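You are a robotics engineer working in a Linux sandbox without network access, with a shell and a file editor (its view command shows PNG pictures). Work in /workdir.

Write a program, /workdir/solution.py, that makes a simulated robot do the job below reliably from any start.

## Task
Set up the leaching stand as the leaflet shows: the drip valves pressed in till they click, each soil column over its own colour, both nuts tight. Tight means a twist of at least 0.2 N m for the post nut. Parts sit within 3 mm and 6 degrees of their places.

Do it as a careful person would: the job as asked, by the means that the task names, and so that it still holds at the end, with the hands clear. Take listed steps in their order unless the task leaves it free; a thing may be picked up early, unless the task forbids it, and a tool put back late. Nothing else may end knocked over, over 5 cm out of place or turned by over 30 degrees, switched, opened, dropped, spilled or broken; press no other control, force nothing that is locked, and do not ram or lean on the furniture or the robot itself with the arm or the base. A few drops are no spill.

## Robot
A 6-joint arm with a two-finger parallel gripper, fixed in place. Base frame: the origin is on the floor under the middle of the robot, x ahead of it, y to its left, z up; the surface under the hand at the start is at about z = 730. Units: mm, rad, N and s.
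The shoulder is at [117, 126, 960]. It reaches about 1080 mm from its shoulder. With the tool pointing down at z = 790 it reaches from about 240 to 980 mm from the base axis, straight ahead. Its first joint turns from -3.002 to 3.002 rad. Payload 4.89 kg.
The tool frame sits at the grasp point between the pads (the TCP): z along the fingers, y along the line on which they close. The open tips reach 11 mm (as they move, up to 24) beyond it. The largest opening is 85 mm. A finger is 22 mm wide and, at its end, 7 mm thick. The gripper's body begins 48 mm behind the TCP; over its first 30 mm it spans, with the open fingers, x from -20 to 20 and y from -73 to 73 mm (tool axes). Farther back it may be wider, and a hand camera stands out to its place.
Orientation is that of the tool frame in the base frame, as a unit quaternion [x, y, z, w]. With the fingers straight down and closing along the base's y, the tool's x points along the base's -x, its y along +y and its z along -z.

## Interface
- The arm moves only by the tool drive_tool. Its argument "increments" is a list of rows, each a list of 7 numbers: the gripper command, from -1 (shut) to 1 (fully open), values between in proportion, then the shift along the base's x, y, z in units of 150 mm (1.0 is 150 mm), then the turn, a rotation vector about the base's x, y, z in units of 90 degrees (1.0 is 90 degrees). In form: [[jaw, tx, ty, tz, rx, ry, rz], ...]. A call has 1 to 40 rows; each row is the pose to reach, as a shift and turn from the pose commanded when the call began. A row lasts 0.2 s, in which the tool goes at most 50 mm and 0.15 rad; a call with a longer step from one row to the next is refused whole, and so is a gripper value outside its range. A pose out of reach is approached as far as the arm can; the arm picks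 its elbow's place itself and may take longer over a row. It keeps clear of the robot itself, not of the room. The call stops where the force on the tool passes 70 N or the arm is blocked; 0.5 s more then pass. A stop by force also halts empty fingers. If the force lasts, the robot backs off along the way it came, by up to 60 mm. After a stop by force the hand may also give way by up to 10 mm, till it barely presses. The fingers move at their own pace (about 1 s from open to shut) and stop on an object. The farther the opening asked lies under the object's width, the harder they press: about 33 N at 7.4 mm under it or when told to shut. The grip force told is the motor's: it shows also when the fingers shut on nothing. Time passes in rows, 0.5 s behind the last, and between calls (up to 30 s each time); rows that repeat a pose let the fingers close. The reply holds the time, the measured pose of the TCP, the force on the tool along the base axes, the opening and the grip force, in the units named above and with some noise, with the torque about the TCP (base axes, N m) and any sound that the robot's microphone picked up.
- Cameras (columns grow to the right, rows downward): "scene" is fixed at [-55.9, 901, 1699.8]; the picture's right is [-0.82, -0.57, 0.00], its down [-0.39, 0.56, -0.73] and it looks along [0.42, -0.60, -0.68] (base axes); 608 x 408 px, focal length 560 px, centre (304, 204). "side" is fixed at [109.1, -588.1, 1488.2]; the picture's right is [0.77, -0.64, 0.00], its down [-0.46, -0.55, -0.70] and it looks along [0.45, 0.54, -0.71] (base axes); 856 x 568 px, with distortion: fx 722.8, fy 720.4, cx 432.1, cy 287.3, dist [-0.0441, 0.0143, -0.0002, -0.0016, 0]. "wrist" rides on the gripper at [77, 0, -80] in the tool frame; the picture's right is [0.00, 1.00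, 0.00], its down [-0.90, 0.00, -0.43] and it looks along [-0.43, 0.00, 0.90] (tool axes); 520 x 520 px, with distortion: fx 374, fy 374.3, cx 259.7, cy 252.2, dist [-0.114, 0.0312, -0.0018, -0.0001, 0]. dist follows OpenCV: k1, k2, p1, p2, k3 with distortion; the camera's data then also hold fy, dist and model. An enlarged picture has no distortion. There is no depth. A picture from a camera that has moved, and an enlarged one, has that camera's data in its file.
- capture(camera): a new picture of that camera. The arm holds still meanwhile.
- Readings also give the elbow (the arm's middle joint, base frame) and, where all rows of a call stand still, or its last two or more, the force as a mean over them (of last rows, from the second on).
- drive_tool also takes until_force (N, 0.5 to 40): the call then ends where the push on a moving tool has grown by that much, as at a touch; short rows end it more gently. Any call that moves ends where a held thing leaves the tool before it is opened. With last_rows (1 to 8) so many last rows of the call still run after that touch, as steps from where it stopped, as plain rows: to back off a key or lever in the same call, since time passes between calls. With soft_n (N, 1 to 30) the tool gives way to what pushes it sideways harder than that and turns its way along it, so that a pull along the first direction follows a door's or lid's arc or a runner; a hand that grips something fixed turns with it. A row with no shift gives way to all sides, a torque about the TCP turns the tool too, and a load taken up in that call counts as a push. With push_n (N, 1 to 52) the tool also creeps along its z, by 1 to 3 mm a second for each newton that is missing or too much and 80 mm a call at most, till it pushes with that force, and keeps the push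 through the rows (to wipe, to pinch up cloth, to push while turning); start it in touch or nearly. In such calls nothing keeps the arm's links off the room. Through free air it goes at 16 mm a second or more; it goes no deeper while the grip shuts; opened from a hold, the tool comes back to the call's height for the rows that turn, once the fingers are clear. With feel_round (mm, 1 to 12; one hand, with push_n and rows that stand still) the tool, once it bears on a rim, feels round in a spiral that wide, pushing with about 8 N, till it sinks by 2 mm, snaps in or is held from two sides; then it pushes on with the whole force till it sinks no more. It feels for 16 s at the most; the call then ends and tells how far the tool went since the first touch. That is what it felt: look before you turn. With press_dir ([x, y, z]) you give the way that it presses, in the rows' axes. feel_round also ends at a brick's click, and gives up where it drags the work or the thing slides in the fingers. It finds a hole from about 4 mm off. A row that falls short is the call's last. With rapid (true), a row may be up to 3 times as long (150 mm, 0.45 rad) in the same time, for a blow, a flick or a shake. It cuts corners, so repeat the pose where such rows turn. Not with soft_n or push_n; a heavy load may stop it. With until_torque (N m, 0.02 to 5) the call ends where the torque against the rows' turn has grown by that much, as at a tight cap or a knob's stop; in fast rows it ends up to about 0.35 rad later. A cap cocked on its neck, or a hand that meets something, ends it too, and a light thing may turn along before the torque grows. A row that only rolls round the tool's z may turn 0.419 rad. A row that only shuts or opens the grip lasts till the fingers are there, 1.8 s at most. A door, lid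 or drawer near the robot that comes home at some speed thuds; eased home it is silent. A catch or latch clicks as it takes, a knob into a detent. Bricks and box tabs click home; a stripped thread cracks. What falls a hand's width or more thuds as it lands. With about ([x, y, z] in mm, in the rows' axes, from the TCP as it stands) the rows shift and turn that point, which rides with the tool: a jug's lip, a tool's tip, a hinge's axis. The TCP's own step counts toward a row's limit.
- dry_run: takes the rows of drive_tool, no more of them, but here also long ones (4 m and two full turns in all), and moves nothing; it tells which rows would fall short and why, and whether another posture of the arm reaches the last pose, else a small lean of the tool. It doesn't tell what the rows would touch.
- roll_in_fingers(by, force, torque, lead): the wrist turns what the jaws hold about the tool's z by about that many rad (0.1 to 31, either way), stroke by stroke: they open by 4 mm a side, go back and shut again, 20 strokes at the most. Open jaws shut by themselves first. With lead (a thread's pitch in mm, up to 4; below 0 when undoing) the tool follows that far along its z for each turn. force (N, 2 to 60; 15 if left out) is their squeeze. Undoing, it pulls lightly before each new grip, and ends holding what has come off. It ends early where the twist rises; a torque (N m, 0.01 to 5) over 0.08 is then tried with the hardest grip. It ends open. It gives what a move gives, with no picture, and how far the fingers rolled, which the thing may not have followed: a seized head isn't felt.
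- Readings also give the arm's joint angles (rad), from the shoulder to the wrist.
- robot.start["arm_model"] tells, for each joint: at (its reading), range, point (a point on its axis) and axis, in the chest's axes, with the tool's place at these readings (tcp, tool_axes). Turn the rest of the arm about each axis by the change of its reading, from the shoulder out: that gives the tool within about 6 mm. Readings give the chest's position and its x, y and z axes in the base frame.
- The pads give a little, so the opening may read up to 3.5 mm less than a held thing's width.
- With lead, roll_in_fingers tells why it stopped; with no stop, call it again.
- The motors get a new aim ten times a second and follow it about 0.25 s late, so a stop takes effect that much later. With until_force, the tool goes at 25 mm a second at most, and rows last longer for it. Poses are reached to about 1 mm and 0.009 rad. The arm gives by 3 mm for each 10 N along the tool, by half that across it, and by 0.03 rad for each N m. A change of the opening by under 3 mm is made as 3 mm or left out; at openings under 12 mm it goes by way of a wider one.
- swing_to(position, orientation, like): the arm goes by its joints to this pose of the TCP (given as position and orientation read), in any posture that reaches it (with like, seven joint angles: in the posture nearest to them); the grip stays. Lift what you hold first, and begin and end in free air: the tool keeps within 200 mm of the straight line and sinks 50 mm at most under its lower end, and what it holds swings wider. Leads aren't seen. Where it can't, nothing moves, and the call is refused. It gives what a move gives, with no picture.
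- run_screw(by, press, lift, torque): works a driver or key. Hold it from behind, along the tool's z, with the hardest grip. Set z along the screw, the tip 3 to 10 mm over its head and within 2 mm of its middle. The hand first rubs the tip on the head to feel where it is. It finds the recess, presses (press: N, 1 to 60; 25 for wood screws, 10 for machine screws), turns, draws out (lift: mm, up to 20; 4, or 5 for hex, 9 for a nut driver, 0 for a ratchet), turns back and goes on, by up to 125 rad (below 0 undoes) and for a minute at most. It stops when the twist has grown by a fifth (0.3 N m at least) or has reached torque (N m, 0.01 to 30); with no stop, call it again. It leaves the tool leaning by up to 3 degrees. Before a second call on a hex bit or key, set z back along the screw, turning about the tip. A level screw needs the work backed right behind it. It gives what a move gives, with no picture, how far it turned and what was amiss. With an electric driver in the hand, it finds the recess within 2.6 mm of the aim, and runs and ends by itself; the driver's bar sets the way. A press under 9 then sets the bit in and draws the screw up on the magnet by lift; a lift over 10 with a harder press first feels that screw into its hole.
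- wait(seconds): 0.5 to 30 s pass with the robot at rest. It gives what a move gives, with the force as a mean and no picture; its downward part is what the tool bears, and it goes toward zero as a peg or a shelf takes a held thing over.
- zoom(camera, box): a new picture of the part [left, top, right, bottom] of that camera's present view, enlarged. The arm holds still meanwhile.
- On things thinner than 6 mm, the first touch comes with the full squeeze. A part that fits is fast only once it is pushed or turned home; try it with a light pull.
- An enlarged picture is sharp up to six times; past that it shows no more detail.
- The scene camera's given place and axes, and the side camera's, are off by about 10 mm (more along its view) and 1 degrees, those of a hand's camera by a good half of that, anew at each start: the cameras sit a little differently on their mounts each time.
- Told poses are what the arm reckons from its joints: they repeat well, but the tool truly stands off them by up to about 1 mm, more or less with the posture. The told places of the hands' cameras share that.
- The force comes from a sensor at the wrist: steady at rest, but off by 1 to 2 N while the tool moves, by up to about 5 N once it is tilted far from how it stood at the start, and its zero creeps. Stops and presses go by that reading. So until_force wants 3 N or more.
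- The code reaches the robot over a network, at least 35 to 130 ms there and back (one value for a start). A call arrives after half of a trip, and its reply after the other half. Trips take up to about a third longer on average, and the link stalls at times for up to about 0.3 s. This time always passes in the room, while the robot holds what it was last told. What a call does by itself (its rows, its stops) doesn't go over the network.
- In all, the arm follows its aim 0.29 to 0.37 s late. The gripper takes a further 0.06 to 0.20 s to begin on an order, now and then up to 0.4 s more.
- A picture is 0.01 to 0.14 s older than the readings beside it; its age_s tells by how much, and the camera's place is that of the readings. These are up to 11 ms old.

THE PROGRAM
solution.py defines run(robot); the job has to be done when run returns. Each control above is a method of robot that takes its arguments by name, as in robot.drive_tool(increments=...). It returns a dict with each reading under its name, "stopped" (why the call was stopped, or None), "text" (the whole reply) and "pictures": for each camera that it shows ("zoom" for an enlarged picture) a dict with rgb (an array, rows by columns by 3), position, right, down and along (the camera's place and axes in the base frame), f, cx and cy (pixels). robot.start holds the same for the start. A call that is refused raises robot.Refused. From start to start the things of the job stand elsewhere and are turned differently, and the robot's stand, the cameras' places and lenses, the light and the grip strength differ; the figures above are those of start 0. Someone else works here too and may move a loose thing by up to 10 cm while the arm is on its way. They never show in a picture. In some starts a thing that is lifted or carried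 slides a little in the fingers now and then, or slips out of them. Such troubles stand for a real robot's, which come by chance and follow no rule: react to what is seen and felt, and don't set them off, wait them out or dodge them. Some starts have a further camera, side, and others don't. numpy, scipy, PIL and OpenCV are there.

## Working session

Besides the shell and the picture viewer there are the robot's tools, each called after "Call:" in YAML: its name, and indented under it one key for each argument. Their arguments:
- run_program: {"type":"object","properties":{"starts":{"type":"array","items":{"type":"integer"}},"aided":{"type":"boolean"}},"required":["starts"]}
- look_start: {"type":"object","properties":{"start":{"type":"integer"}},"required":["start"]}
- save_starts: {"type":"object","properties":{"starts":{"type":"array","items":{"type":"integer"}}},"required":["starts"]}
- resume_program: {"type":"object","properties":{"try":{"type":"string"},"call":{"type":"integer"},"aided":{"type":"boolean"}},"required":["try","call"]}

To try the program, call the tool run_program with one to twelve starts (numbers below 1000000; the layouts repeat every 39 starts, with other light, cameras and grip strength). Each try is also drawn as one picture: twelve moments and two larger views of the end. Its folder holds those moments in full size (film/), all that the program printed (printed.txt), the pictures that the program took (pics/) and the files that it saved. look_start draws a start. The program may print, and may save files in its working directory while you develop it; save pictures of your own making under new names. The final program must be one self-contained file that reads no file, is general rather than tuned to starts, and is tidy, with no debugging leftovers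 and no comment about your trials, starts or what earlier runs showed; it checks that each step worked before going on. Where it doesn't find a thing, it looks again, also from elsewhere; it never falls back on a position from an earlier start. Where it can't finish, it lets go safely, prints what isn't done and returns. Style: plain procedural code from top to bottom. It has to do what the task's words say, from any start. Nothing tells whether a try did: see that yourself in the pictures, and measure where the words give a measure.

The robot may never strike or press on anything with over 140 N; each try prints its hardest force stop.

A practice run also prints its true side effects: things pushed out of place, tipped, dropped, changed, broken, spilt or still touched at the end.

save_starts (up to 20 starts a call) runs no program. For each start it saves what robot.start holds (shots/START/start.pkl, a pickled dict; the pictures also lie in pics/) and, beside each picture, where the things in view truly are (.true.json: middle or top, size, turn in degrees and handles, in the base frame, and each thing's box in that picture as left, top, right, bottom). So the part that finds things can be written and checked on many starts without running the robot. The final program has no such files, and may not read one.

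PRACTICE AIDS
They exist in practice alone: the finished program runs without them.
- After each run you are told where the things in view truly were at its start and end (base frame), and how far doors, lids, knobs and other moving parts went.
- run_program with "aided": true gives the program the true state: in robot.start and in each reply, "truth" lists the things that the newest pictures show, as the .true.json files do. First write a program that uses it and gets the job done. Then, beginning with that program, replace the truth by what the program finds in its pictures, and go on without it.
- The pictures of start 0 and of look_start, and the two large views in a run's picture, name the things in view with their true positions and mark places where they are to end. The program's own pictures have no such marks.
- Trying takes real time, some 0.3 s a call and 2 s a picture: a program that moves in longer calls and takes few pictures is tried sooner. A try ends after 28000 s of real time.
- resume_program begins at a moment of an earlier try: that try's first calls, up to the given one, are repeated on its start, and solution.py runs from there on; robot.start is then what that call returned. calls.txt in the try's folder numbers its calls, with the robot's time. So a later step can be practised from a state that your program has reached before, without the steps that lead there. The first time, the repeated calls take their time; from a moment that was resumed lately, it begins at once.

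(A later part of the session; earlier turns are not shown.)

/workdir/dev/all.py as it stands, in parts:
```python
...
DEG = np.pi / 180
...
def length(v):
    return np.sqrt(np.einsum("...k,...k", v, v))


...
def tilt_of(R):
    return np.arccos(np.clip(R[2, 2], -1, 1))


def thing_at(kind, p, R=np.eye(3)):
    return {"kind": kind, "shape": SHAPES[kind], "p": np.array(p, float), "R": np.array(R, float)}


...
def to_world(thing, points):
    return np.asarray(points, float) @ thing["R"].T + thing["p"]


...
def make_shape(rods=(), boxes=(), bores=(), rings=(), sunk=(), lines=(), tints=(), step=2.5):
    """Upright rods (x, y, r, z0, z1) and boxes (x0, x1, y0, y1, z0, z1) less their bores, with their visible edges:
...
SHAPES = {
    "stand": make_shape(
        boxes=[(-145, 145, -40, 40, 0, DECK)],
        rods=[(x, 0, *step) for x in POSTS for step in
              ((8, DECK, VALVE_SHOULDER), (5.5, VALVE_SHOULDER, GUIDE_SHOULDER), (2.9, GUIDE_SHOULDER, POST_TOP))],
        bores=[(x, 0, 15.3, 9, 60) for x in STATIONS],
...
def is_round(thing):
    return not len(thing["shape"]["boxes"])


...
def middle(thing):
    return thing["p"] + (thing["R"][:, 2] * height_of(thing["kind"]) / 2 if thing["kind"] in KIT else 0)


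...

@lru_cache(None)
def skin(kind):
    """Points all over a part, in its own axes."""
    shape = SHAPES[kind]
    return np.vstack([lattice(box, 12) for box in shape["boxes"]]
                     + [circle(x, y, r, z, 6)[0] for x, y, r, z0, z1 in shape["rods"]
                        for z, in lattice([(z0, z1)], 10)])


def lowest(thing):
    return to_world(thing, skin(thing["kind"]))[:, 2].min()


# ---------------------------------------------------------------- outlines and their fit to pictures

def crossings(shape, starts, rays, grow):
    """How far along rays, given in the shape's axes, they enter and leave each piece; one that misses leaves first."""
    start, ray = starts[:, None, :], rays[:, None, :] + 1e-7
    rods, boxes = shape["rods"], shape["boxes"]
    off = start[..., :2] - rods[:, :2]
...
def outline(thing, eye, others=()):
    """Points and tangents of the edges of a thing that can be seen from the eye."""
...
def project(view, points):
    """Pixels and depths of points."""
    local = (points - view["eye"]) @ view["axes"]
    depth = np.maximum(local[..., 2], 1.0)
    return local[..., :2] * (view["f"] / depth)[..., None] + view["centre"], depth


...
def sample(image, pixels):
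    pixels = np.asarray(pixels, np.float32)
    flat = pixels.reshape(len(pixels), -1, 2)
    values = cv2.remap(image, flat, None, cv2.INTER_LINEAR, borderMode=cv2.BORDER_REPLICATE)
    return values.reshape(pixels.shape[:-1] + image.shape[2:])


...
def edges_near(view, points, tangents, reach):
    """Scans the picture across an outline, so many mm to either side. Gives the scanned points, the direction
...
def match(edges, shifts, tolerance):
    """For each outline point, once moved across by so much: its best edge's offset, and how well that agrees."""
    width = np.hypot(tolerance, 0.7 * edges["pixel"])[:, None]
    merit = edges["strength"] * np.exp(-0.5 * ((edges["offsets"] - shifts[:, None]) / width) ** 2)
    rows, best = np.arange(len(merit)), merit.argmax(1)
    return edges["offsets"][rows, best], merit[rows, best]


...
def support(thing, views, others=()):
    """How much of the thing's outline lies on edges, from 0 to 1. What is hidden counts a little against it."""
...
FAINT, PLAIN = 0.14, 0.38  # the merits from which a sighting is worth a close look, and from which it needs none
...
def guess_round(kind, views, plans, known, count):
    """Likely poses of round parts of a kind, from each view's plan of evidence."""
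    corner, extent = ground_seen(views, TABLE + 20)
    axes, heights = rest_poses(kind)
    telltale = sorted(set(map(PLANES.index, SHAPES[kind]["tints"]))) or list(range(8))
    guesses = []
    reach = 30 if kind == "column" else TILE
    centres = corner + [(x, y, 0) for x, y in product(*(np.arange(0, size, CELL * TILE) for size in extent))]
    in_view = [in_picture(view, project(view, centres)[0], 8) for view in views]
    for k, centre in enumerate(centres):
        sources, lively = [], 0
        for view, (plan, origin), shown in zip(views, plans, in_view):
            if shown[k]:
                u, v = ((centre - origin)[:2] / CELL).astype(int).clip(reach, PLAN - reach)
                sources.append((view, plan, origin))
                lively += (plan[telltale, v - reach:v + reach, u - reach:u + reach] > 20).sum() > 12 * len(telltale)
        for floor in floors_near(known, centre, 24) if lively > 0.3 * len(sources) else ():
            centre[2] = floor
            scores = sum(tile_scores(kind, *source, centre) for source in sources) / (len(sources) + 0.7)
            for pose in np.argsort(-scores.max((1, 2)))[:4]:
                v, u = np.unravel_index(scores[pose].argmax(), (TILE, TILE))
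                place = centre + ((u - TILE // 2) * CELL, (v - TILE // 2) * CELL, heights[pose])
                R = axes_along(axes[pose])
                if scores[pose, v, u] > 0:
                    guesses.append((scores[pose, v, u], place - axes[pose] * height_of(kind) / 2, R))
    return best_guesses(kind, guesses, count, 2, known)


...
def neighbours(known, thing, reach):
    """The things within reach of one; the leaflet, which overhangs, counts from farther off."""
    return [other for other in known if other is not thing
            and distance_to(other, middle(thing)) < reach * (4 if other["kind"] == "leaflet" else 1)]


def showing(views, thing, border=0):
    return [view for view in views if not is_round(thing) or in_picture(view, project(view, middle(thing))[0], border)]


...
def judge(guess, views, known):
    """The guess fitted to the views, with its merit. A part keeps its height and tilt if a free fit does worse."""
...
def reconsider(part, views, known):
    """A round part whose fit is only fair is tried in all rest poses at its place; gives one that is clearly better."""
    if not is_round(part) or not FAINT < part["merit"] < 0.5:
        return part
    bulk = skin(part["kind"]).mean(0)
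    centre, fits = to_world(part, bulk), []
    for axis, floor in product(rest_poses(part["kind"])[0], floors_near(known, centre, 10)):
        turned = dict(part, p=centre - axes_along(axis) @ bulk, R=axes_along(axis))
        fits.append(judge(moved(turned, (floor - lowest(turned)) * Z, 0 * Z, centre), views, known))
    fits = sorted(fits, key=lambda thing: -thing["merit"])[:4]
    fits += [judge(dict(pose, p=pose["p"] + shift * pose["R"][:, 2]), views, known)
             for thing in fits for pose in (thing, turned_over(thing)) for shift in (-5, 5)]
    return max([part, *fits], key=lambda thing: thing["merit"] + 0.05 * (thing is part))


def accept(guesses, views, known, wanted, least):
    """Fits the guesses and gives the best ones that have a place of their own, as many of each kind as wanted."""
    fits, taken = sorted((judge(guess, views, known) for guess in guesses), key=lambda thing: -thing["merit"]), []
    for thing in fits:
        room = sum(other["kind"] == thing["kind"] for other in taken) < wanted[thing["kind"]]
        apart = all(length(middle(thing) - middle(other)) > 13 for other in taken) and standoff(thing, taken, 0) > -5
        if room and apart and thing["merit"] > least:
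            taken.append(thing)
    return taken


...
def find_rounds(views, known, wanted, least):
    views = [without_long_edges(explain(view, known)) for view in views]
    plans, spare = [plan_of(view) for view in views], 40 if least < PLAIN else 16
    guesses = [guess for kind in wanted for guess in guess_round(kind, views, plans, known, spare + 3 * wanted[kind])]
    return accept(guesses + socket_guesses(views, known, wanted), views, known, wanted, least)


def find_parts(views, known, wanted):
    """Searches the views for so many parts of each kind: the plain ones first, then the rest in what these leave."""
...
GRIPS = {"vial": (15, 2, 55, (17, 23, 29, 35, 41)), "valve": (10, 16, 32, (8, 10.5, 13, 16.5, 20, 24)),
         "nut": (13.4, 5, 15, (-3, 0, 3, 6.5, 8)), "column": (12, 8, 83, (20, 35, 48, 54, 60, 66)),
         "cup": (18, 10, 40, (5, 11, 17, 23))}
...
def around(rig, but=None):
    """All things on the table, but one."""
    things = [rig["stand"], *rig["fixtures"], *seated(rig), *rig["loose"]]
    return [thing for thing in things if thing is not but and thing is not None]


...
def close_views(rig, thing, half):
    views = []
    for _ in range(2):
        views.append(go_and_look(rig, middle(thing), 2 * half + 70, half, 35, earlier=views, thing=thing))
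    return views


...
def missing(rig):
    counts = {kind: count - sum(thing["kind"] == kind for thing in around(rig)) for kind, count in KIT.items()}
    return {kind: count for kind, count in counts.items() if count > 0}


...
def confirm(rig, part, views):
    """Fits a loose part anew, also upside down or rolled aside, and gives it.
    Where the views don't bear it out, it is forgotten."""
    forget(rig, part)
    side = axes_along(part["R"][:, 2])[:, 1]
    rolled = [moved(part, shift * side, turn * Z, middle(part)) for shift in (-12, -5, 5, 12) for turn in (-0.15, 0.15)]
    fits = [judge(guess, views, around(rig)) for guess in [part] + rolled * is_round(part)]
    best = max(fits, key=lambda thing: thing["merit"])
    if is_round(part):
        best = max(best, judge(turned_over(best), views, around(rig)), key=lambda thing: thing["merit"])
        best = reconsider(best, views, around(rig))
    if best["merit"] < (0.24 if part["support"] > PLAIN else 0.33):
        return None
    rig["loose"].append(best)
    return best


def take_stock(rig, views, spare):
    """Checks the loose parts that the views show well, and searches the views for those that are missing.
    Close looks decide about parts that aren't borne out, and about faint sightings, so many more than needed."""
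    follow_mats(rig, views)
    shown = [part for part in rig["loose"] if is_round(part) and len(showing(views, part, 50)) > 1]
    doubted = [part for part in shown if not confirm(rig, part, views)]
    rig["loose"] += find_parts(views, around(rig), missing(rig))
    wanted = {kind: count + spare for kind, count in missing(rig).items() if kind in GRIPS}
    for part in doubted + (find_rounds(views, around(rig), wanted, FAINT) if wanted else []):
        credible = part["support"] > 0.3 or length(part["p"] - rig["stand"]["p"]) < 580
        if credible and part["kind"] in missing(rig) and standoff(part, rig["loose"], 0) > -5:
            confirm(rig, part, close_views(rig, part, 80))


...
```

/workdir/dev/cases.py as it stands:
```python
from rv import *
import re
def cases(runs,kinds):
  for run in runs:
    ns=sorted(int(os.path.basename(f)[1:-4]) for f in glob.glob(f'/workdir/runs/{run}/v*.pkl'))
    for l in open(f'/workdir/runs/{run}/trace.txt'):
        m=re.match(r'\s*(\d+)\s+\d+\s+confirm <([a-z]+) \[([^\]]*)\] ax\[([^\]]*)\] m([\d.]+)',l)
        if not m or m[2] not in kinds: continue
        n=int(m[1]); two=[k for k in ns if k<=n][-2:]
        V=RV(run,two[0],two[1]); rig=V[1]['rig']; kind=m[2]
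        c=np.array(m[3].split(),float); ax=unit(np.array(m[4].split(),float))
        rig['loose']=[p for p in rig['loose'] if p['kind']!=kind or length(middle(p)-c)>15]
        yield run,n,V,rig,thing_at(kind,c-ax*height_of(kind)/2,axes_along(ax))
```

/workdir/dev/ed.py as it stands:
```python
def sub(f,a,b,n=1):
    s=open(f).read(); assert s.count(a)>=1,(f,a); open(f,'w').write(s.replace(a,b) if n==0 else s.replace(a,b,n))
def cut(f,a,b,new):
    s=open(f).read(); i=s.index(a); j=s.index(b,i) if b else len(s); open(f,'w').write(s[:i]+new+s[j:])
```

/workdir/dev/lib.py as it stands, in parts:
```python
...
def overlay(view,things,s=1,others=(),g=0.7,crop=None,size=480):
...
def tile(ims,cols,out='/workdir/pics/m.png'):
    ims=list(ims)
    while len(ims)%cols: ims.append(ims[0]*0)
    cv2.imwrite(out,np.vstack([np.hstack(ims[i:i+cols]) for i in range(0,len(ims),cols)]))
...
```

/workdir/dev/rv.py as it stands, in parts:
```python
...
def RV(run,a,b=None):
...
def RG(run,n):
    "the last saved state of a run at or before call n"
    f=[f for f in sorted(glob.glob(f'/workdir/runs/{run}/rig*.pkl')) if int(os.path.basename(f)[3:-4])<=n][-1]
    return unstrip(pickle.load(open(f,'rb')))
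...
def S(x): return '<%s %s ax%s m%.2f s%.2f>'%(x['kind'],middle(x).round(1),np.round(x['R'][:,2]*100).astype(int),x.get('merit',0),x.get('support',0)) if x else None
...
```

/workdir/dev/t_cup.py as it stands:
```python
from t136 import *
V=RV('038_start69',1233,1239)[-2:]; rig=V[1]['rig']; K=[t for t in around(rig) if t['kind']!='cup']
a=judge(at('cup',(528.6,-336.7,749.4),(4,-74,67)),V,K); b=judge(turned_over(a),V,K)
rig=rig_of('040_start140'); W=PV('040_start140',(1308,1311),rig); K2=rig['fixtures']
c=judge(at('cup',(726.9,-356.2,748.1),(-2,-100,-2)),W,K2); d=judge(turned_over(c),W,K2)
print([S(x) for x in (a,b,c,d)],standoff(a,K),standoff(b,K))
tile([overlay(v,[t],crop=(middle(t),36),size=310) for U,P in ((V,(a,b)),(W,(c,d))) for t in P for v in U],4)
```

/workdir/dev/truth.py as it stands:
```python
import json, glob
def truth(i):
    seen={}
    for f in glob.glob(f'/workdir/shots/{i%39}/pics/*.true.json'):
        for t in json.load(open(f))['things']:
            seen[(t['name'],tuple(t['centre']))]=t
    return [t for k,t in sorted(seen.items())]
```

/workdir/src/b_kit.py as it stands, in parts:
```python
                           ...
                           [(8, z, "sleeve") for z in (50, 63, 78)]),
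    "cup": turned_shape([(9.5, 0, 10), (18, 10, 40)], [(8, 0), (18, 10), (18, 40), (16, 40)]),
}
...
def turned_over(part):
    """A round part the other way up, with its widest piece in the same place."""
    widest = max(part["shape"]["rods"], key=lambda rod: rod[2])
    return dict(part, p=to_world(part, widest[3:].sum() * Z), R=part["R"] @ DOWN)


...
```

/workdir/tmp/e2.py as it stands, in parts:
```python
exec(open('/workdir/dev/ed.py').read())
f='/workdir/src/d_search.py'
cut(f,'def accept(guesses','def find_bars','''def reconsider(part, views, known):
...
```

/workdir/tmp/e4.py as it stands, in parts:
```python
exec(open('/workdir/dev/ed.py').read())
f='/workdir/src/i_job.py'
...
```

```bash
cd /workdir; python - <<'E'
exec(open('dev/ed.py').read())
sub('src/b_kit.py','[(8, 0), (18, 10), (18, 40), (16, 40)]','[(8.2, 0), (9.45, 1.3), (18, 10), (18, 40), (15.3, 40)]')
E
cd dev; cat > t_flip.py <<'E'
import os
os.environ['OMP_NUM_THREADS']='1'; os.environ['OPENBLAS_NUM_THREADS']='1'
from cases import *
from multiprocessing import Pool
cv2.setNumThreads(1)
kinds=sys.argv[1:] or list(GRIPS)
def one(run):
    out=[]
    for run,n,V,rig,t in cases([run],kinds):
        K=around(rig); a=judge(t,V,K); b=judge(turned_over(a),V,K)
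        out.append((t['kind'],round(float(a['merit']-b['merit']),2),round(float(a['merit']),2),run,n,int(tilt_of(t['R'])/DEG),round(float(length(a['p']-t['p'])),1)))
    return out
with Pool(2) as p: R=sum(p.map(one,[os.path.basename(d) for d in sorted(glob.glob('/workdir/runs/03[89]_*')+glob.glob('/workdir/runs/041_*'))],1),[])
for k in kinds:
    r=sorted(x[1:] for x in R if x[0]==k); L=[x for x in r if x[4]>20]
    print(k,len(r),len(L),'median merit',np.median([x[1] for x in r]),'median margin lying',np.median([x[0] for x in L]),'max shift',max(x[5] for x in r),r[:5])
E
time python t_flip.py; python t_cup.py
```

```text
vial 100 28 median merit 0.56 median margin lying 0.12 max shift 0.6 [(0.01, 0.45, '039_start93', 242, 90, 0.1), (0.03, 0.48, '039_start86', 297, 90, 0.2), (0.06, 0.45, '041_start136', 226, 90, 0.1), (0.07, 0.47, '039_start93', 200, 90, 0.0), (0.07, 0.52, '039_start89', 223, 90, 0.2)]
valve 132 132 median merit 0.68 median margin lying 0.29 max shift 0.2 [(0.14, 0.36, '039_start84', 411, 89, 0.2), (0.2, 0.61, '038_start67', 343, 91, 0.1), (0.21, 0.6, '039_start93', 530, 90, 0.1), (0.21, 0.64, '038_start34', 491, 90, 0.1), (0.21, 0.65, '039_start91', 488, 90, 0.1)]
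nut 43 10 median merit 0.65 median margin lying 0.195 max shift 0.2 [(0.12, 0.62, '038_start29', 997, 87, 0.0), (0.16, 0.56, '038_start107', 883, 88, 0.1), (0.18, 0.53, '039_start93', 860, 40, 0.0), (0.18, 0.57, '039_start95', 900, 45, 0.1), (0.18, 0.64, '039_start84', 808, 44, 0.1)]
column 91 21 median merit 0.61 median margin lying 0.31 max shift 2.3 [(0.16, 0.58, '039_start86', 983, 0, 0.0), (0.17, 0.56, '039_start89', 1032, 0, 0.1), (0.18, 0.56, '039_start93', 1016, 0, 0.0), (0.19, 0.61, '038_start65', 909, 0, 0.0), (0.19, 0.62, '038_start70', 935, 0, 0.0)]
cup 87 21 median merit 0.79 median margin lying 0.16 max shift 0.6 [(0.09, 0.67, '038_start34', 1229, 90, 0.6), (0.1, 0.7, '038_start70', 1126, 89, 0.1), (0.12, 0.68, '038_start72', 1147, 89, 0.1), (0.13, 0.62, '039_start95', 1306, 90, 0.4), (0.13, 0.7, '039_start84', 1290, 90, 0.1)]
['<cup [ 528.6 -336.7  749.4] ax[  3 -74  68] m0.82 s0.82>', '<cup [ 528.9 -344.2  756.2] ax[ -3  73 -68] m0.61 s0.61>', '<cup [ 726.9 -356.1  748.4] ax[  -2 -100   -1] m0.65 s0.65>', '<cup [ 726.7 -366.2  748. ] ax[  1 100   2] m0.58 s0.58>'] -1.1389163814743597 -0.5510309347713473
real	0m26.415s
user	0m49.367s
sys	0m1.242s
```

```bash
cd /workdir/dev; cat > t_band.py <<'E'
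from cases import *
C=list(cases([os.path.basename(d) for d in sorted(glob.glob('/workdir/runs/03[2689]_*')+glob.glob('/workdir/runs/041_*'))],['vial']))
def ring(t,V,K,r,z,front=True):
    out=[]
    for v in V:
        P,T=outline(dict(t,shape=make_shape(rings=[(0,0,r,z)])),v['eye'],[dict(t,veil=-.2)]*front+K+v['veils'])
        out.append((v,P,T))
    return out
def bright(t,V,K,z):
    return np.median(np.concatenate([sample(v['tones'],project(v,P)[0])[:,0] for v,P,T in ring(t,V,K,15,z) if len(P)]))
def sup(t,V,K,r,z):
    g=n=1e-6
    for v,P,T in ring(t,V,K,r,z):
        e=edges_near(v,P,T,1.0) if len(P) else None
        if e: g+=match(e,0*e['weight'],.4)[1]@e['weight']; n+=e['weight'].sum()
    return g/n
R=[];ims=[]
for run,n,V,rig,t in C:
    if abs(t['R'][2,2])>.9: continue
    K=neighbours(around(rig),t,70); a=judge(t,V,K); b=judge(turned_over(a),V,K)
    R.append((round(a['merit']-b['merit'],2),round(bright(a,V,K,47.5)-bright(a,V,K,7.5),2),round(bright(a,V,K,47.5)-bright(a,V,K,40)-bright(a,V,K,7.5)+bright(a,V,K,15),2),round(sup(a,V,K,15.2,44),2),round(sup(b,V,K,15.2,44),2),run,n))
    ims.append((R[-1][0],[overlay(v,[],crop=(middle(t),40),size=310) for v in V]))
for k in (0,1,2): print([tuple(map(float,r[:5])) for r in sorted(R,key=lambda r:r[k])[:4]])
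print(len(R),min(r[3]-r[4] for r in R))
tile(sum([x[1] for x in sorted(ims,key=lambda x:x[0])[:4]],[]),4)
E
python t_band.py | sed -E 's/([0-9]\.[0-9]{2})[0-9]+/\1/g'
```

```text
Traceback (most recent call last):
  File "/workdir/dev/t_band.py", line 2, in <module>
    C=list(cases([os.path.basename(d) for d in sorted(glob.glob('/workdir/runs/03[2689]_*')+glob.glob('/workdir/runs/041_*'))],['vial']))
  File "/workdir/dev/cases.py", line 10, in cases
    V=RV(run,two[0],two[1]); rig=V[1]['rig']; kind=m[2]
             ~~~^^^
IndexError: list index out of range
```

View /workdir/pics/m.png

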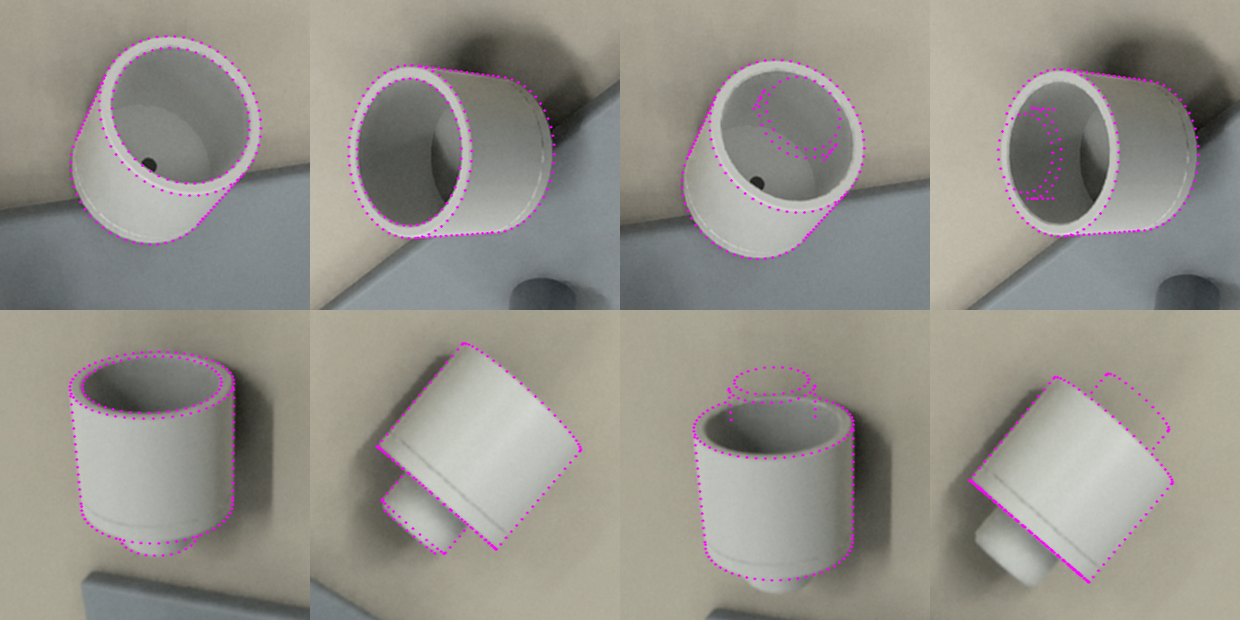

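```bash
cd /workdir/dev; sed -i 's/        V=RV(run,two\[0\],two\[1\]); rig=V\[1\]\[.rig.\]; kind=m\[2\]/        if len(two)<2: continue\n&/' cases.py; sed -i 's/^C=list(cases(\(.*\)))$/C=cases(\1)/' t_band.py; python t_band.py | sed -E 's/([0-9]\.[0-9]{2})[0-9]+/\1/g'
```

```text
[(0.01, 0.27, 0.25, 0.54, 0.12), (0.03, 0.18, 0.23, 0.65, 0.12), (0.06, 0.23, 0.23, 0.67, 0.11), (0.06, 0.18, 0.20, 0.59, 0.09)]
[(0.12, 0.07, 0.05, 0.63, 0.15), (0.14, 0.07, 0.12, 0.59, 0.07), (0.12, 0.09, 0.10, 0.67, 0.13), (0.12, 0.14, 0.17, 0.81, 0.08)]
[(0.12, 0.07, 0.05, 0.63, 0.15), (0.12, 0.09, 0.10, 0.67, 0.13), (0.14, 0.07, 0.12, 0.59, 0.07), (0.17, 0.15, 0.15, 0.71, 0.1)]
33 0.42
```

View /workdir/pics/m.png

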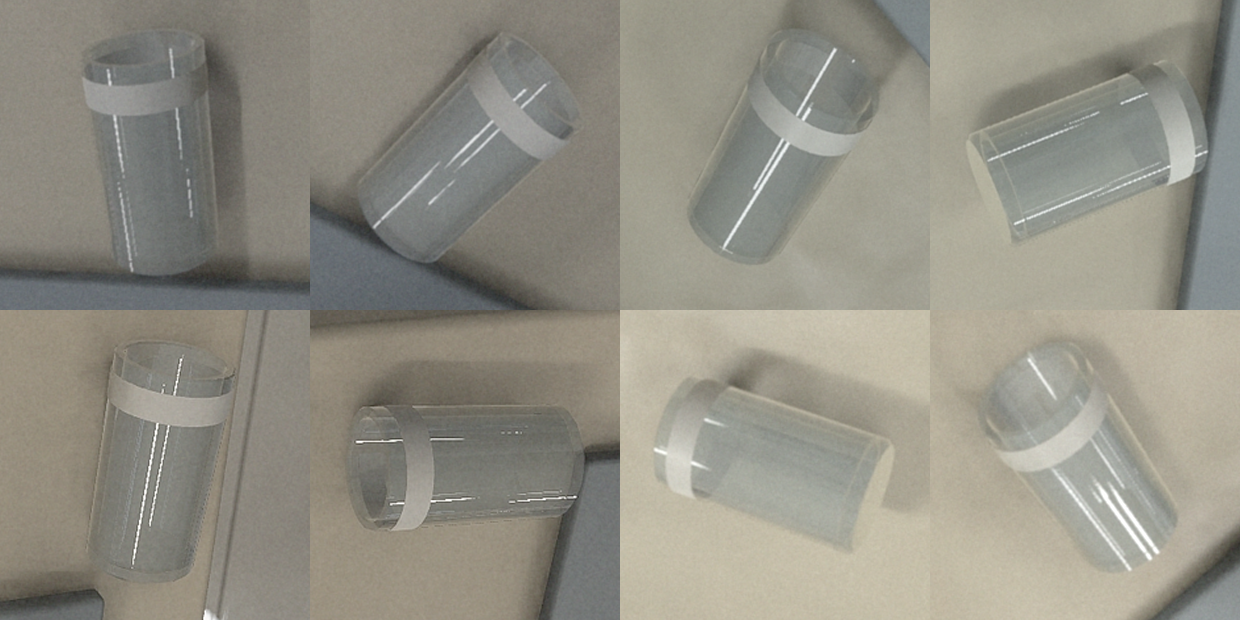

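```bash
cd /workdir/dev; python - <<'E'
s=open('t_flip.py').read()
s=s.replace("        out.append((t['kind'],round(float(a['merit']-b['merit']),2),","        N=lambda x:sum(len(outline(x,v['eye'])[0]) for v in V); B=float(os.environ['B'])\n        out.append((t['kind'],round(float((a['merit']-B)*N(a)-(b['merit']-B)*N(b))*2/(N(a)+N(b)),2),").replace("r[:5]","[x[:1]+x[4:5] for x in r[:6]]")
open('t_flip.py','w').write(s)
E
for b in 0.15 0.22 0.3; do B=$b python t_flip.py vial cup nut valve; done
```

```text
vial 100 28 median merit 0.56 median margin lying 0.08499999999999999 max shift 0.6 [(-0.05, 88), (-0.02, 88), (-0.01, 88), (-0.01, 90), (0.01, 90), (0.03, 90)]
cup 87 21 median merit 0.79 median margin lying 0.15 max shift 0.6 [(0.03, 89), (0.06, 90), (0.09, 89), (0.1, 90), (0.1, 90), (0.11, 90)]
nut 43 10 median merit 0.65 median margin lying 0.23 max shift 0.2 [(0.09, 87), (0.18, 88), (0.18, 44), (0.19, 40), (0.23, 87), (0.23, 88)]
valve 132 132 median merit 0.68 median margin lying 0.29 max shift 0.2 [(0.13, 89), (0.2, 90), (0.21, 90), (0.23, 90), (0.23, 91), (0.23, 90)]
vial 100 28 median merit 0.56 median margin lying 0.10500000000000001 max shift 0.6 [(-0.02, 88), (0.01, 88), (0.02, 88), (0.02, 90), (0.03, 90), (0.04, 90)]
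cup 87 21 median merit 0.79 median margin lying 0.14 max shift 0.6 [(0.04, 89), (0.08, 90), (0.09, 89), (0.11, 90), (0.11, 90), (0.12, 90)]
nut 43 10 median merit 0.65 median margin lying 0.23 max shift 0.2 [(0.09, 87), (0.18, 88), (0.18, 44), (0.19, 40), (0.23, 87), (0.23, 88)]
valve 132 132 median merit 0.68 median margin lying 0.29 max shift 0.2 [(0.14, 89), (0.2, 90), (0.21, 90), (0.22, 91), (0.23, 90), (0.23, 90)]
vial 100 28 median merit 0.56 median margin lying 0.11 max shift 0.6 [(0.02, 88), (0.03, 90), (0.05, 88), (0.06, 90), (0.06, 88), (0.06, 90)]
cup 87 21 median merit 0.79 median margin lying 0.14 max shift 0.6 [(0.05, 89), (0.09, 90), (0.1, 89), (0.11, 90), (0.12, 90), (0.13, 90)]
nut 43 10 median merit 0.65 median margin lying 0.22 max shift 0.2 [(0.1, 87), (0.17, 88), (0.18, 44), (0.19, 40), (0.22, 45), (0.22, 87)]
valve 132 132 median merit 0.68 median margin lying 0.29 max shift 0.2 [(0.14, 89), (0.2, 90), (0.21, 90), (0.21, 91), (0.23, 90), (0.23, 90)]
```

```bash
cd /workdir; python - <<'E'
exec(open('dev/ed.py').read())
B,D,F,G,H,I=['src/%s.py'%n for n in ('b_kit','d_search','f_plan','g_move','h_look','i_job')]
sub(D,'def accept(','''@lru_cache(None)
def telltale(kind):
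    """The shape of a round part with only those rings that tell which way up it is."""
    shape = SHAPES[kind]
    own, mirrored = (np.column_stack([length(points[:, :2]), points[:, 2]])
                     for points in (shape["points"], to_world(turned_over(thing_at(kind, 0 * Z)), shape["points"])))
    keep = length(own[:, None] - mirrored).min(1) > 2.5
    return dict(shape, points=shape["points"][keep], tangents=shape["tangents"][keep],
                sunk=keep[:shape["sunk"]].sum(), flanks=shape["flanks"][:0])


def either_way_up(part, views, known):
    """Of a round part and the same turned over, the one that the views bear out."""
    others, marks = neighbours(known, part, 70), telltale(part["kind"])
    return max(part, judge(turned_over(part), views, known),
               key=lambda thing: thing["merit"] + 0.5 * support(dict(thing, shape=marks), showing(views, part), others))


def accept(''')
sub(D,'telltale = sorted(set','layers = sorted(set')
sub(D,'(plan[telltale, v - reach:v + reach, u - reach:u + reach] > 20).sum() > 12 * len(telltale)','(plan[layers, v - reach:v + reach, u - reach:u + reach] > 20).sum() > 12 * len(layers)')
sub(H,'''        best = max(best, judge(turned_over(best), views, around(rig)), key=lambda thing: thing["merit"])
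        best = reconsider(best, views, around(rig))
''','''        best = either_way_up(reconsider(best, views, around(rig)), views, around(rig))
''')
sub(D,'if not is_round(part) or not FAINT < part["merit"] < 0.5','if not FAINT < part["merit"] < 0.5')
s=open('dev/t_flip.py').read()
s=s.replace("round(float((a['merit']-B)*N(a)-(b['merit']-B)*N(b))*2/(N(a)+N(b)),2)","round(float(a['merit']-b['merit']+B*(N(a)-N(b))),2)").replace("sum(len(outline(x,v['eye'])[0]) for v in V)","support(dict(x,shape=telltale(x['kind'])),V,neighbours(K,x,70))")
open('dev/t_flip.py','w').write(s)
E
cd dev; B=0.5 python t_flip.py; cat >> t_cup.py <<'E'
print([round(support(dict(x,shape=telltale('cup')),W,K2),2) for x in (c,d)])
E
python t_cup.py | tail -1
```

```text
vial 100 28 median merit 0.56 median margin lying 0.295 max shift 0.6 [(0.05, 90), (0.16, 90), (0.17, 90), (0.19, 91), (0.21, 0), (0.22, 90)]
valve 132 132 median merit 0.68 median margin lying 0.53 max shift 0.2 [(0.35, 89), (0.38, 91), (0.4, 90), (0.4, 90), (0.4, 90), (0.41, 90)]
nut 43 10 median merit 0.65 median margin lying 0.345 max shift 0.2 [(0.24, 40), (0.27, 45), (0.29, 87), (0.3, 88), (0.33, 44), (0.36, 32)]
column 91 21 median merit 0.61 median margin lying 0.44 max shift 2.3 [(0.2, 0), (0.23, 0), (0.24, 0), (0.24, 0), (0.25, 0), (0.25, 0)]
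cup 87 21 median merit 0.79 median margin lying 0.34 max shift 0.6 [(0.14, 89), (0.21, 90), (0.22, 89), (0.24, 90), (0.26, 90), (0.28, 90)]
[np.float64(0.59), np.float64(0.47)]
```

```bash
cd /workdir/dev; cat >> t_cup.py <<'E'
for x in (c,d):
  for v in W:
    e=edges_near(v,*outline(dict(x,shape=telltale('cup')),v['eye']),1.0); m=match(e,0*e['weight'],.4)[1]; print(round(v['grain'],4),len(m),(m*10).astype(int).tolist(),(e['weight']*10).mean())
print([round(support(dict(c,p=c['p']+s),W),2) for s in ((45,0,0),(-45,-20,0),(0,-50,0))])
E
python t_cup.py | tail -5 | tr -d ,
```

```text
0.0037 62 [0 5 6 7 9 9 9 7 3 7 7 4 0 7 5 5 6 6 6 6 8 8 8 9 8 8 9 9 9 8 8 8 8 8 9 9 9 9 9 9 9 9 9 9 9 9 9 9 9 9 8 5 5 3 4 5 5 4 5 6 4 4] 7.4571404639483845
0.0035 23 [9 9 9 9 9 9 9 9 8 6 0 0 0 0 0 0 0 0 0 0 1 3 0] 7.201093414407874
0.0037 40 [2 1 0 0 1 1 3 3 0 0 1 1 0 2 0 2 1 1 0 1 0 0 4 6 5 9 1 0 0 0 2 0 0 0 5 5 7 5 4 7] 7.13033591263382
0.0035 60 [0 0 1 2 0 4 3 1 0 0 0 0 1 1 1 0 8 8 9 9 9 9 9 9 9 9 9 9 9 9 9 9 9 9 9 9 9 9 9 9 9 9 9 9 9 9 8 8 9 9 8 8 8 7 7 8 8 9 9 9] 6.755054702483081
[np.float64(0.06) np.float64(0.1) np.float64(0.08)]
```

```bash
cd /workdir; python - <<'E'
exec(open('dev/ed.py').read())
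B,D,F,G,H,I=['src/%s.py'%n for n in ('b_kit','d_search','f_plan','g_move','h_look','i_job')]
sub(D,'''    keep = length(own[:, None] - mirrored).min(1) > 2.5
    return dict(shape, points=shape["points"][keep], tangents=shape["tangents"][keep],
                sunk=keep[:shape["sunk"]].sum(), flanks=shape["flanks"][:0])
''','''    keep = (length(own[:, None] - mirrored).min(1) > 2.5) & (np.arange(len(own)) >= shape["sunk"])
    return dict(shape, points=shape["points"][keep], tangents=shape["tangents"][keep], sunk=0, flanks=np.zeros((0, 5)))
''')
sub(H,'''            confirm(rig, part, close_views(rig, part, 80))
''','''            closer = close_views(rig, part, 80)
            confirm(rig, (find_rounds(closer, around(rig), {part["kind"]: 1}, 0.42) + [part])[0], closer)
''')
E
cd dev; B=0.5 python t_flip.py vial; cat > t_surv.py <<'E'
import os
os.environ['OMP_NUM_THREADS']='1'; os.environ['OPENBLAS_NUM_THREADS']='1'
from rv import *
import lib,re
from multiprocessing import Pool
cv2.setNumThreads(1)
def one(run):
    n=min(int(os.path.basename(f)[3:-4]) for f in glob.glob(f'/workdir/runs/{run}/rig*.pkl'))
    old=RG(run,n); V=RV(run,0,n)[-28:]; rig=dict(old,loose=[]); t0=time.time()
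    rig['loose']=find_parts(V,around(rig),missing(rig)); out=[]
    def same(x): return [o for o in old['loose'] if o['kind']==x['kind'] and length(middle(o)-middle(x))<12]
    out+=['DIFF '+S(x) for x in rig['loose'] if not same(x)]
    w={k:c+5 for k,c in missing(rig).items() if k in GRIPS}
    H=find_rounds(V,around(rig),w,FAINT) if w else []
    out+=['UNSEEN '+S(o) for o in old['loose'] if all(length(middle(o)-middle(x))>15 for x in rig['loose']+H)]
    return f"{run} t{time.time()-t0:.0f} {missing(rig)} {[('+' if same(x) else '')+x['kind']+'%.2f'%x['merit'] for x in H]} {out}"
with Pool(2) as p:
    for o in p.imap(one,sys.argv[1:]): print(o,flush=True)
E
time python t_surv.py 041_start136 041_start137 039_start{80,84,86,88,89,90,91,93}
```

```text
vial 100 28 median merit 0.56 median margin lying 0.36 max shift 0.6 [(0.2, 90), (0.25, 90), (0.26, 0), (0.27, 90), (0.27, 91), (0.28, 90)]
041_start136 t119 {'column': 4, 'valve': 3, 'cup': 1, 'vial': 4} ['+vial0.35', '+column0.34', '+column0.33', '+valve0.32', '+column0.32', '+valve0.32', '+column0.31', 'cup0.29', '+valve0.29', '+vial0.27', '+vial0.26', 'cup0.25', 'cup0.23', 'cup0.22', 'valve0.22', '+vial0.21', 'cup0.19', 'cup0.19', 'valve0.18', 'vial0.18', 'vial0.16', 'vial0.15', 'vial0.14'] ['UNSEEN <cup [468.  491.  749.7] ax[-100   -3    3] m0.23 s0.23>']
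041_start137 t51 {} [] []
039_start80 t42 {} [] []
039_start84 t44 {} [] []
039_start86 t77 {'column': 1, 'vial': 1} ['+column0.37', '+vial0.36', 'vial0.17', 'vial0.16', 'vial0.15', 'vial0.14', 'column0.14', 'vial0.14'] []
039_start88 t53 {} [] []
039_start89 t89 {'column': 1, 'vial': 1} ['+vial0.44', '+column0.37', 'vial0.34', 'vial0.19', 'vial0.19', 'vial0.15', 'vial0.15'] []
039_start90 t61 {} [] []
039_start91 t55 {} [] []
039_start93 t65 {'column': 1, 'vial': 3} ['+column0.38', '+vial0.36', '+vial0.36', '+vial0.32', 'vial0.24', 'vial0.22', 'vial0.19', 'vial0.18', 'vial0.15'] []
real	5m48.297s
user	10m42.581s
sys	0m12.346s
```

```bash
cd /workdir; ls; ls dev src; wc -l src/*; cat dev/mk.sh; cat dev/dbg.py
```

```text
__pycache__
data
data_bak
dev
pics
runs
shots
solution.py
src
src_old
start0
tmp
dev:
aims.py
all.py
base.py
cache.py
cache_040_start140.pkl
cal.pkl
cases.py
dbg.py
e1.py
e2.py
e3.py
e4.py
e5.py
ed.py
exp_common.py
exp_data.py
lib.py
mc.py
mk.sh
mont.py
ortho.py
par.sh
pv.py
res.sh
rv.py
solution_034.py
solution_040.py
solution_dev_039.py
src_036
src_040
t1.py
t10.py
t11.py
t12.py
t13.py
t136.py
t136b.py
t136c.py
t137.py
t14.py
t140.py
t15.py
t16.py
t17.py
t18.py
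t19.py
t2.py
t20.py
t21.py
t22.py
t23.py
t24.py
t25.py
t26.py
t27.py
t28.py
t29.py
t3.py
t30.py
t31.py
t32.py
t33.py
t34.py
t4.py
t5.py
t6.py
t7.py
t8.py
t9.py
t_band.py
t_bar.py
t_close.py
t_cup.py
t_cup2.py
t_flip.py
t_nut.py
t_nut2.py
t_off.py
t_reg.py
t_surv.py
th.sh
tr.sh
tri.py
truth.py
x_rel.py
x_thread.py

src:
a_shapes.py
b_kit.py
c_fit.py
d_search.py
e_reach.py
f_plan.py
g_move.py
h_look.py
i_job.py
  100 src/a_shapes.py
  116 src/b_kit.py
  207 src/c_fit.py
  355 src/d_search.py
  137 src/e_reach.py
  219 src/f_plan.py
  128 src/g_move.py
  199 src/h_look.py
  447 src/i_job.py
 1908 total
#!/bin/bash
# mk.sh [extra python line]: solution.py with the development trace
cd /workdir; cat src/*.py dev/dbg.py > solution.py; echo "$1" >> solution.py; python -c "
import os;os.chdir('/tmp');exec(open('/workdir/solution.py').read())"


# ---- development trace
import time as _t, pickle as _pk, traceback as _tb
np.set_printoptions(precision=1,suppress=True,linewidth=200)
_D={'n':0,'t':0,'truth':None,'depth':0,'last':None,'views':0}
_log=open('trace.txt','w')
def _P(*a): print('%4d %5.0f'%(_D['n'],_D['t']),'  '*_D['depth'],*a,file=_log,flush=True)
def _s(x):
    if isinstance(x,dict) and 'kind' in x: return '<%s %s ax%s m%.2f s%.2f%s>'%(x['kind'],middle(x),np.round(x['R'][:,2]*100).astype(int),x.get('merit',0),x.get('support',0),_tr(x))
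    if isinstance(x,dict) and 'robot' in x: return ''
    if isinstance(x,dict) and 'opening' in x: return '{c%.1f p%s tilt%d o%d}'%(x['cost'],x['p'],tool_tilt(x['R'])/DEG,x['opening'])
    if isinstance(x,(list,dict)): return '[%d]'%len(x)
    if isinstance(x,(float,np.floating)): return '%.1f'%x
    return str(x)
def _tr(x):
    T=_D['truth']
    if not T: return ''
    T=T['things'] if isinstance(T,dict) else T
    c=[np.array(t['centre'])-middle(x) for t in T if t['name'].endswith(x['kind']) and 'centre' in t]
    if not c or x['kind'] not in KIT: return ''
    d=min(c,key=length)
    return ' T%s'%d if length(d)<30 else ' T-'
_note=note
def note(rig,reply):
    _note(rig,reply); _D['rig']=rig
    if reply is not rig['robot'].start: _D['n']+=1
    _D['t']=reply['t']; _D['truth']=reply.get('truth') or _D['truth']
    extra=[l for l in reply['text'].split('\n') if l and not l.startswith(('chest','elbow','joint','orientation','t:','position','contact_force','ft_torque','width','grasp_force','mean force','truth','stops so far','hardest press'))]
    extra=[('stop' if 'as much as was asked' in l else l[:170]) for l in extra if 'pics/' not in l]
    if extra and not reply['pictures']: _P('   .',rig['p'],'F',rig['force'],'w',rig['width'],' | '.join(extra))
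    _D['end']=[l for l in reply['text'].split('\n') if l.startswith('hardest press')] or _D.get('end')
    if 'heard: snap' in reply['text']: _P('   before',_D['last'],_D['end'])
    _D['last']=(rig['p'],rig['force'])
    return reply
def _wrap(name,pre=False):
    f=globals()[name]
    def g(*a,**k):
        if pre: _P(name,*[_s(x) for x in a]); _D['depth']+=1
        try: r=f(*a,**k)
        finally: _D['depth']-=pre
        if not pre or r is not None: _P(name,*([] if pre else [_s(x) for x in a]),'->',_s(r))
        return r
    globals()[name]=g
for _n in ('fit_one','pick','thread_bar','put_down','insert','push','shift_aside','make_room','press_valve','tighten_nut','finish_seat','survey','search_near','relocate_stand','review'): _wrap(_n,True)
_confirm=confirm
def confirm(rig,part,views):
    r=_confirm(rig,part,views)
    if len(views)==2 or not r: _P('confirm',_s(r) if r else 'LOST '+_s(part))
    return r
_lower=lower
def lower(rig,p,force):
    r=_lower(rig,p,force)
    if r>2.5: _P('lower short %.1f'%r,p)
    return r
_lift=lift
def lift(rig,h):
    r=_lift(rig,h)
    if not r: _P('LIFT FAILED')
    return r
_settle=settle
def settle(rig,p,R):
    r=_settle(rig,p,R)
    if not r: _P('SETTLE FAILED',p,rig['p'])
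    return r
_las=look_at_seat
def look_at_seat(rig,kind,x):
    r=_las(rig,kind,x); _P('seat',kind,x,*((r['p']-seat_of(rig['stand'],kind,x)['p'],'tilt %.1f s%.2f'%(tilt_of(r['R'])/DEG,r['support']),_tr(r)) if r else ('EMPTY',))); return r
def _strip(o):
    if isinstance(o,dict): return {k:_strip(v) for k,v in o.items() if k not in('robot','tones','unexplained','uncovered') and not(k=='shape' and o['kind']!='fingers')}
    if isinstance(o,list): return [_strip(v) for v in o]
    return o
_look=look
def look(rig,target,half):
    v=_look(rig,target,half); d=_strip(v); d['rgb']=cv2.imencode('.png',v['rgb'])[1] if _SAVE else None
    _pk.dump(dict(view=d,rig=_strip(rig),truth=_D['truth']),open('v%04d.pkl'%_D['n'],'wb')); return v
_travel=travel
def travel(rig,p,R):
    r=_travel(rig,p,R)
    if not r: _P('TRAVEL FAILED',rig['p'],p,tool_tilt(R)/DEG)
    return r
_fit=fit
def fit(thing,views,*a,**k):
    r=_fit(thing,views,*a,**k); who=_tb.extract_stack(limit=2)[0].name
    if who in('seat_shift','relocate_stand') or who=='still_there' and (r['support']<.35 or length(middle(r)-middle(thing))>1.5) or who=='follow_mats' and length(r['p']-thing['p'])>2: _P(' fit',thing['kind'],'d',middle(r)-middle(thing),'rot',spin_of(r['R']@thing['R'].T)/DEG,'s%.2f'%r['support'])
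    return r
_lal=look_at_load
def look_at_load(rig):
    h=rig['held']; r=_lal(rig); g=rig['held']; T=_tr(carried(rig))
    _P('load d',middle(g)-middle(h),'rot %.1f'%(spin_of(g['R']@h['R'].T)[1]/DEG),'s%.2f'%g['support'],T); return r
_stock=take_stock
def take_stock(rig,views,least):
    t0=_t.time(); _D['depth']+=1; old=[middle(x) for x in rig['loose']]; _stock(rig,views,least)
    for x in rig['loose']:
        if all(length(middle(x)-o)>3 for o in old): _P('new',_s(x))
    _P('missing',missing(rig),'cpu %d'%(_t.time()-t0)); _D['depth']-=1
_ms=measure_stand
def measure_stand(rig):
    _ms(rig); _P('stand',rig['stand']['p'],spin_of(rig['stand']['R'])/DEG,'s%.2f'%rig['stand']['support'],'err',rig['error'][:3],rig['error'][3:]*1000,rig['white'])
_f1=fit_one
def fit_one(rig,kind,w):
    k=(kind,len(rig['filled'])); _D[k]=_D.get(k,0)+1
    if _D[k]>_PATIENCE: raise RuntimeError('dev patience')
    _pk.dump(_strip(rig),open('rig%04d.pkl'%_D['n'],'wb'))
    if kind==_STOP: raise RuntimeError('dev stop')
    return _f1(rig,kind,w)
def _unstrip(o):
    if isinstance(o,dict):
        d={k:_unstrip(v) for k,v in o.items()}
        if d.get('kind') in SHAPES: d['shape']=SHAPES[d['kind']]
        return d
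    return [_unstrip(v) for v in o] if isinstance(o,list) else o
_asm=assemble
def assemble(rig):
    global measure_stand,survey
    if _RESUME:
        import base64
        old=_unstrip(_pk.loads(base64.b64decode(_RESUME))); rig.update({k:old[k] for k in old if k not in('p','R','width','force')}); sv=survey
        rig['robot'].start.setdefault('pictures',{})['wrist']=rig['robot'].capture(camera='wrist')['pictures']['wrist']
        measure_stand=lambda rig:None
        def survey(rig): globals()['survey']=sv
    _asm(rig)
_ds=do_step
def do_step(rig,kind):
    if empty_places(rig,kind): _ds(rig,kind)
_run=run
def run(robot):
    t0=_t.time(); z=robot.zoom
    def zoom(**k):
        r=z(**k); _D['n']+=1; _D['truth']=r.get('truth'); return r
    robot.zoom=zoom
    try: _run(robot)
    except Exception: _P(_tb.format_exc()); print(_tb.format_exc()[-600:])
    print('calls',_D['n'],'sim',_D['t'],'real',int(_t.time()-t0),'cpu',int(_t.process_time()),_D.get('end'))
_SAVE=True; _RESUME=None; _PATIENCE=12; _STOP=None
```

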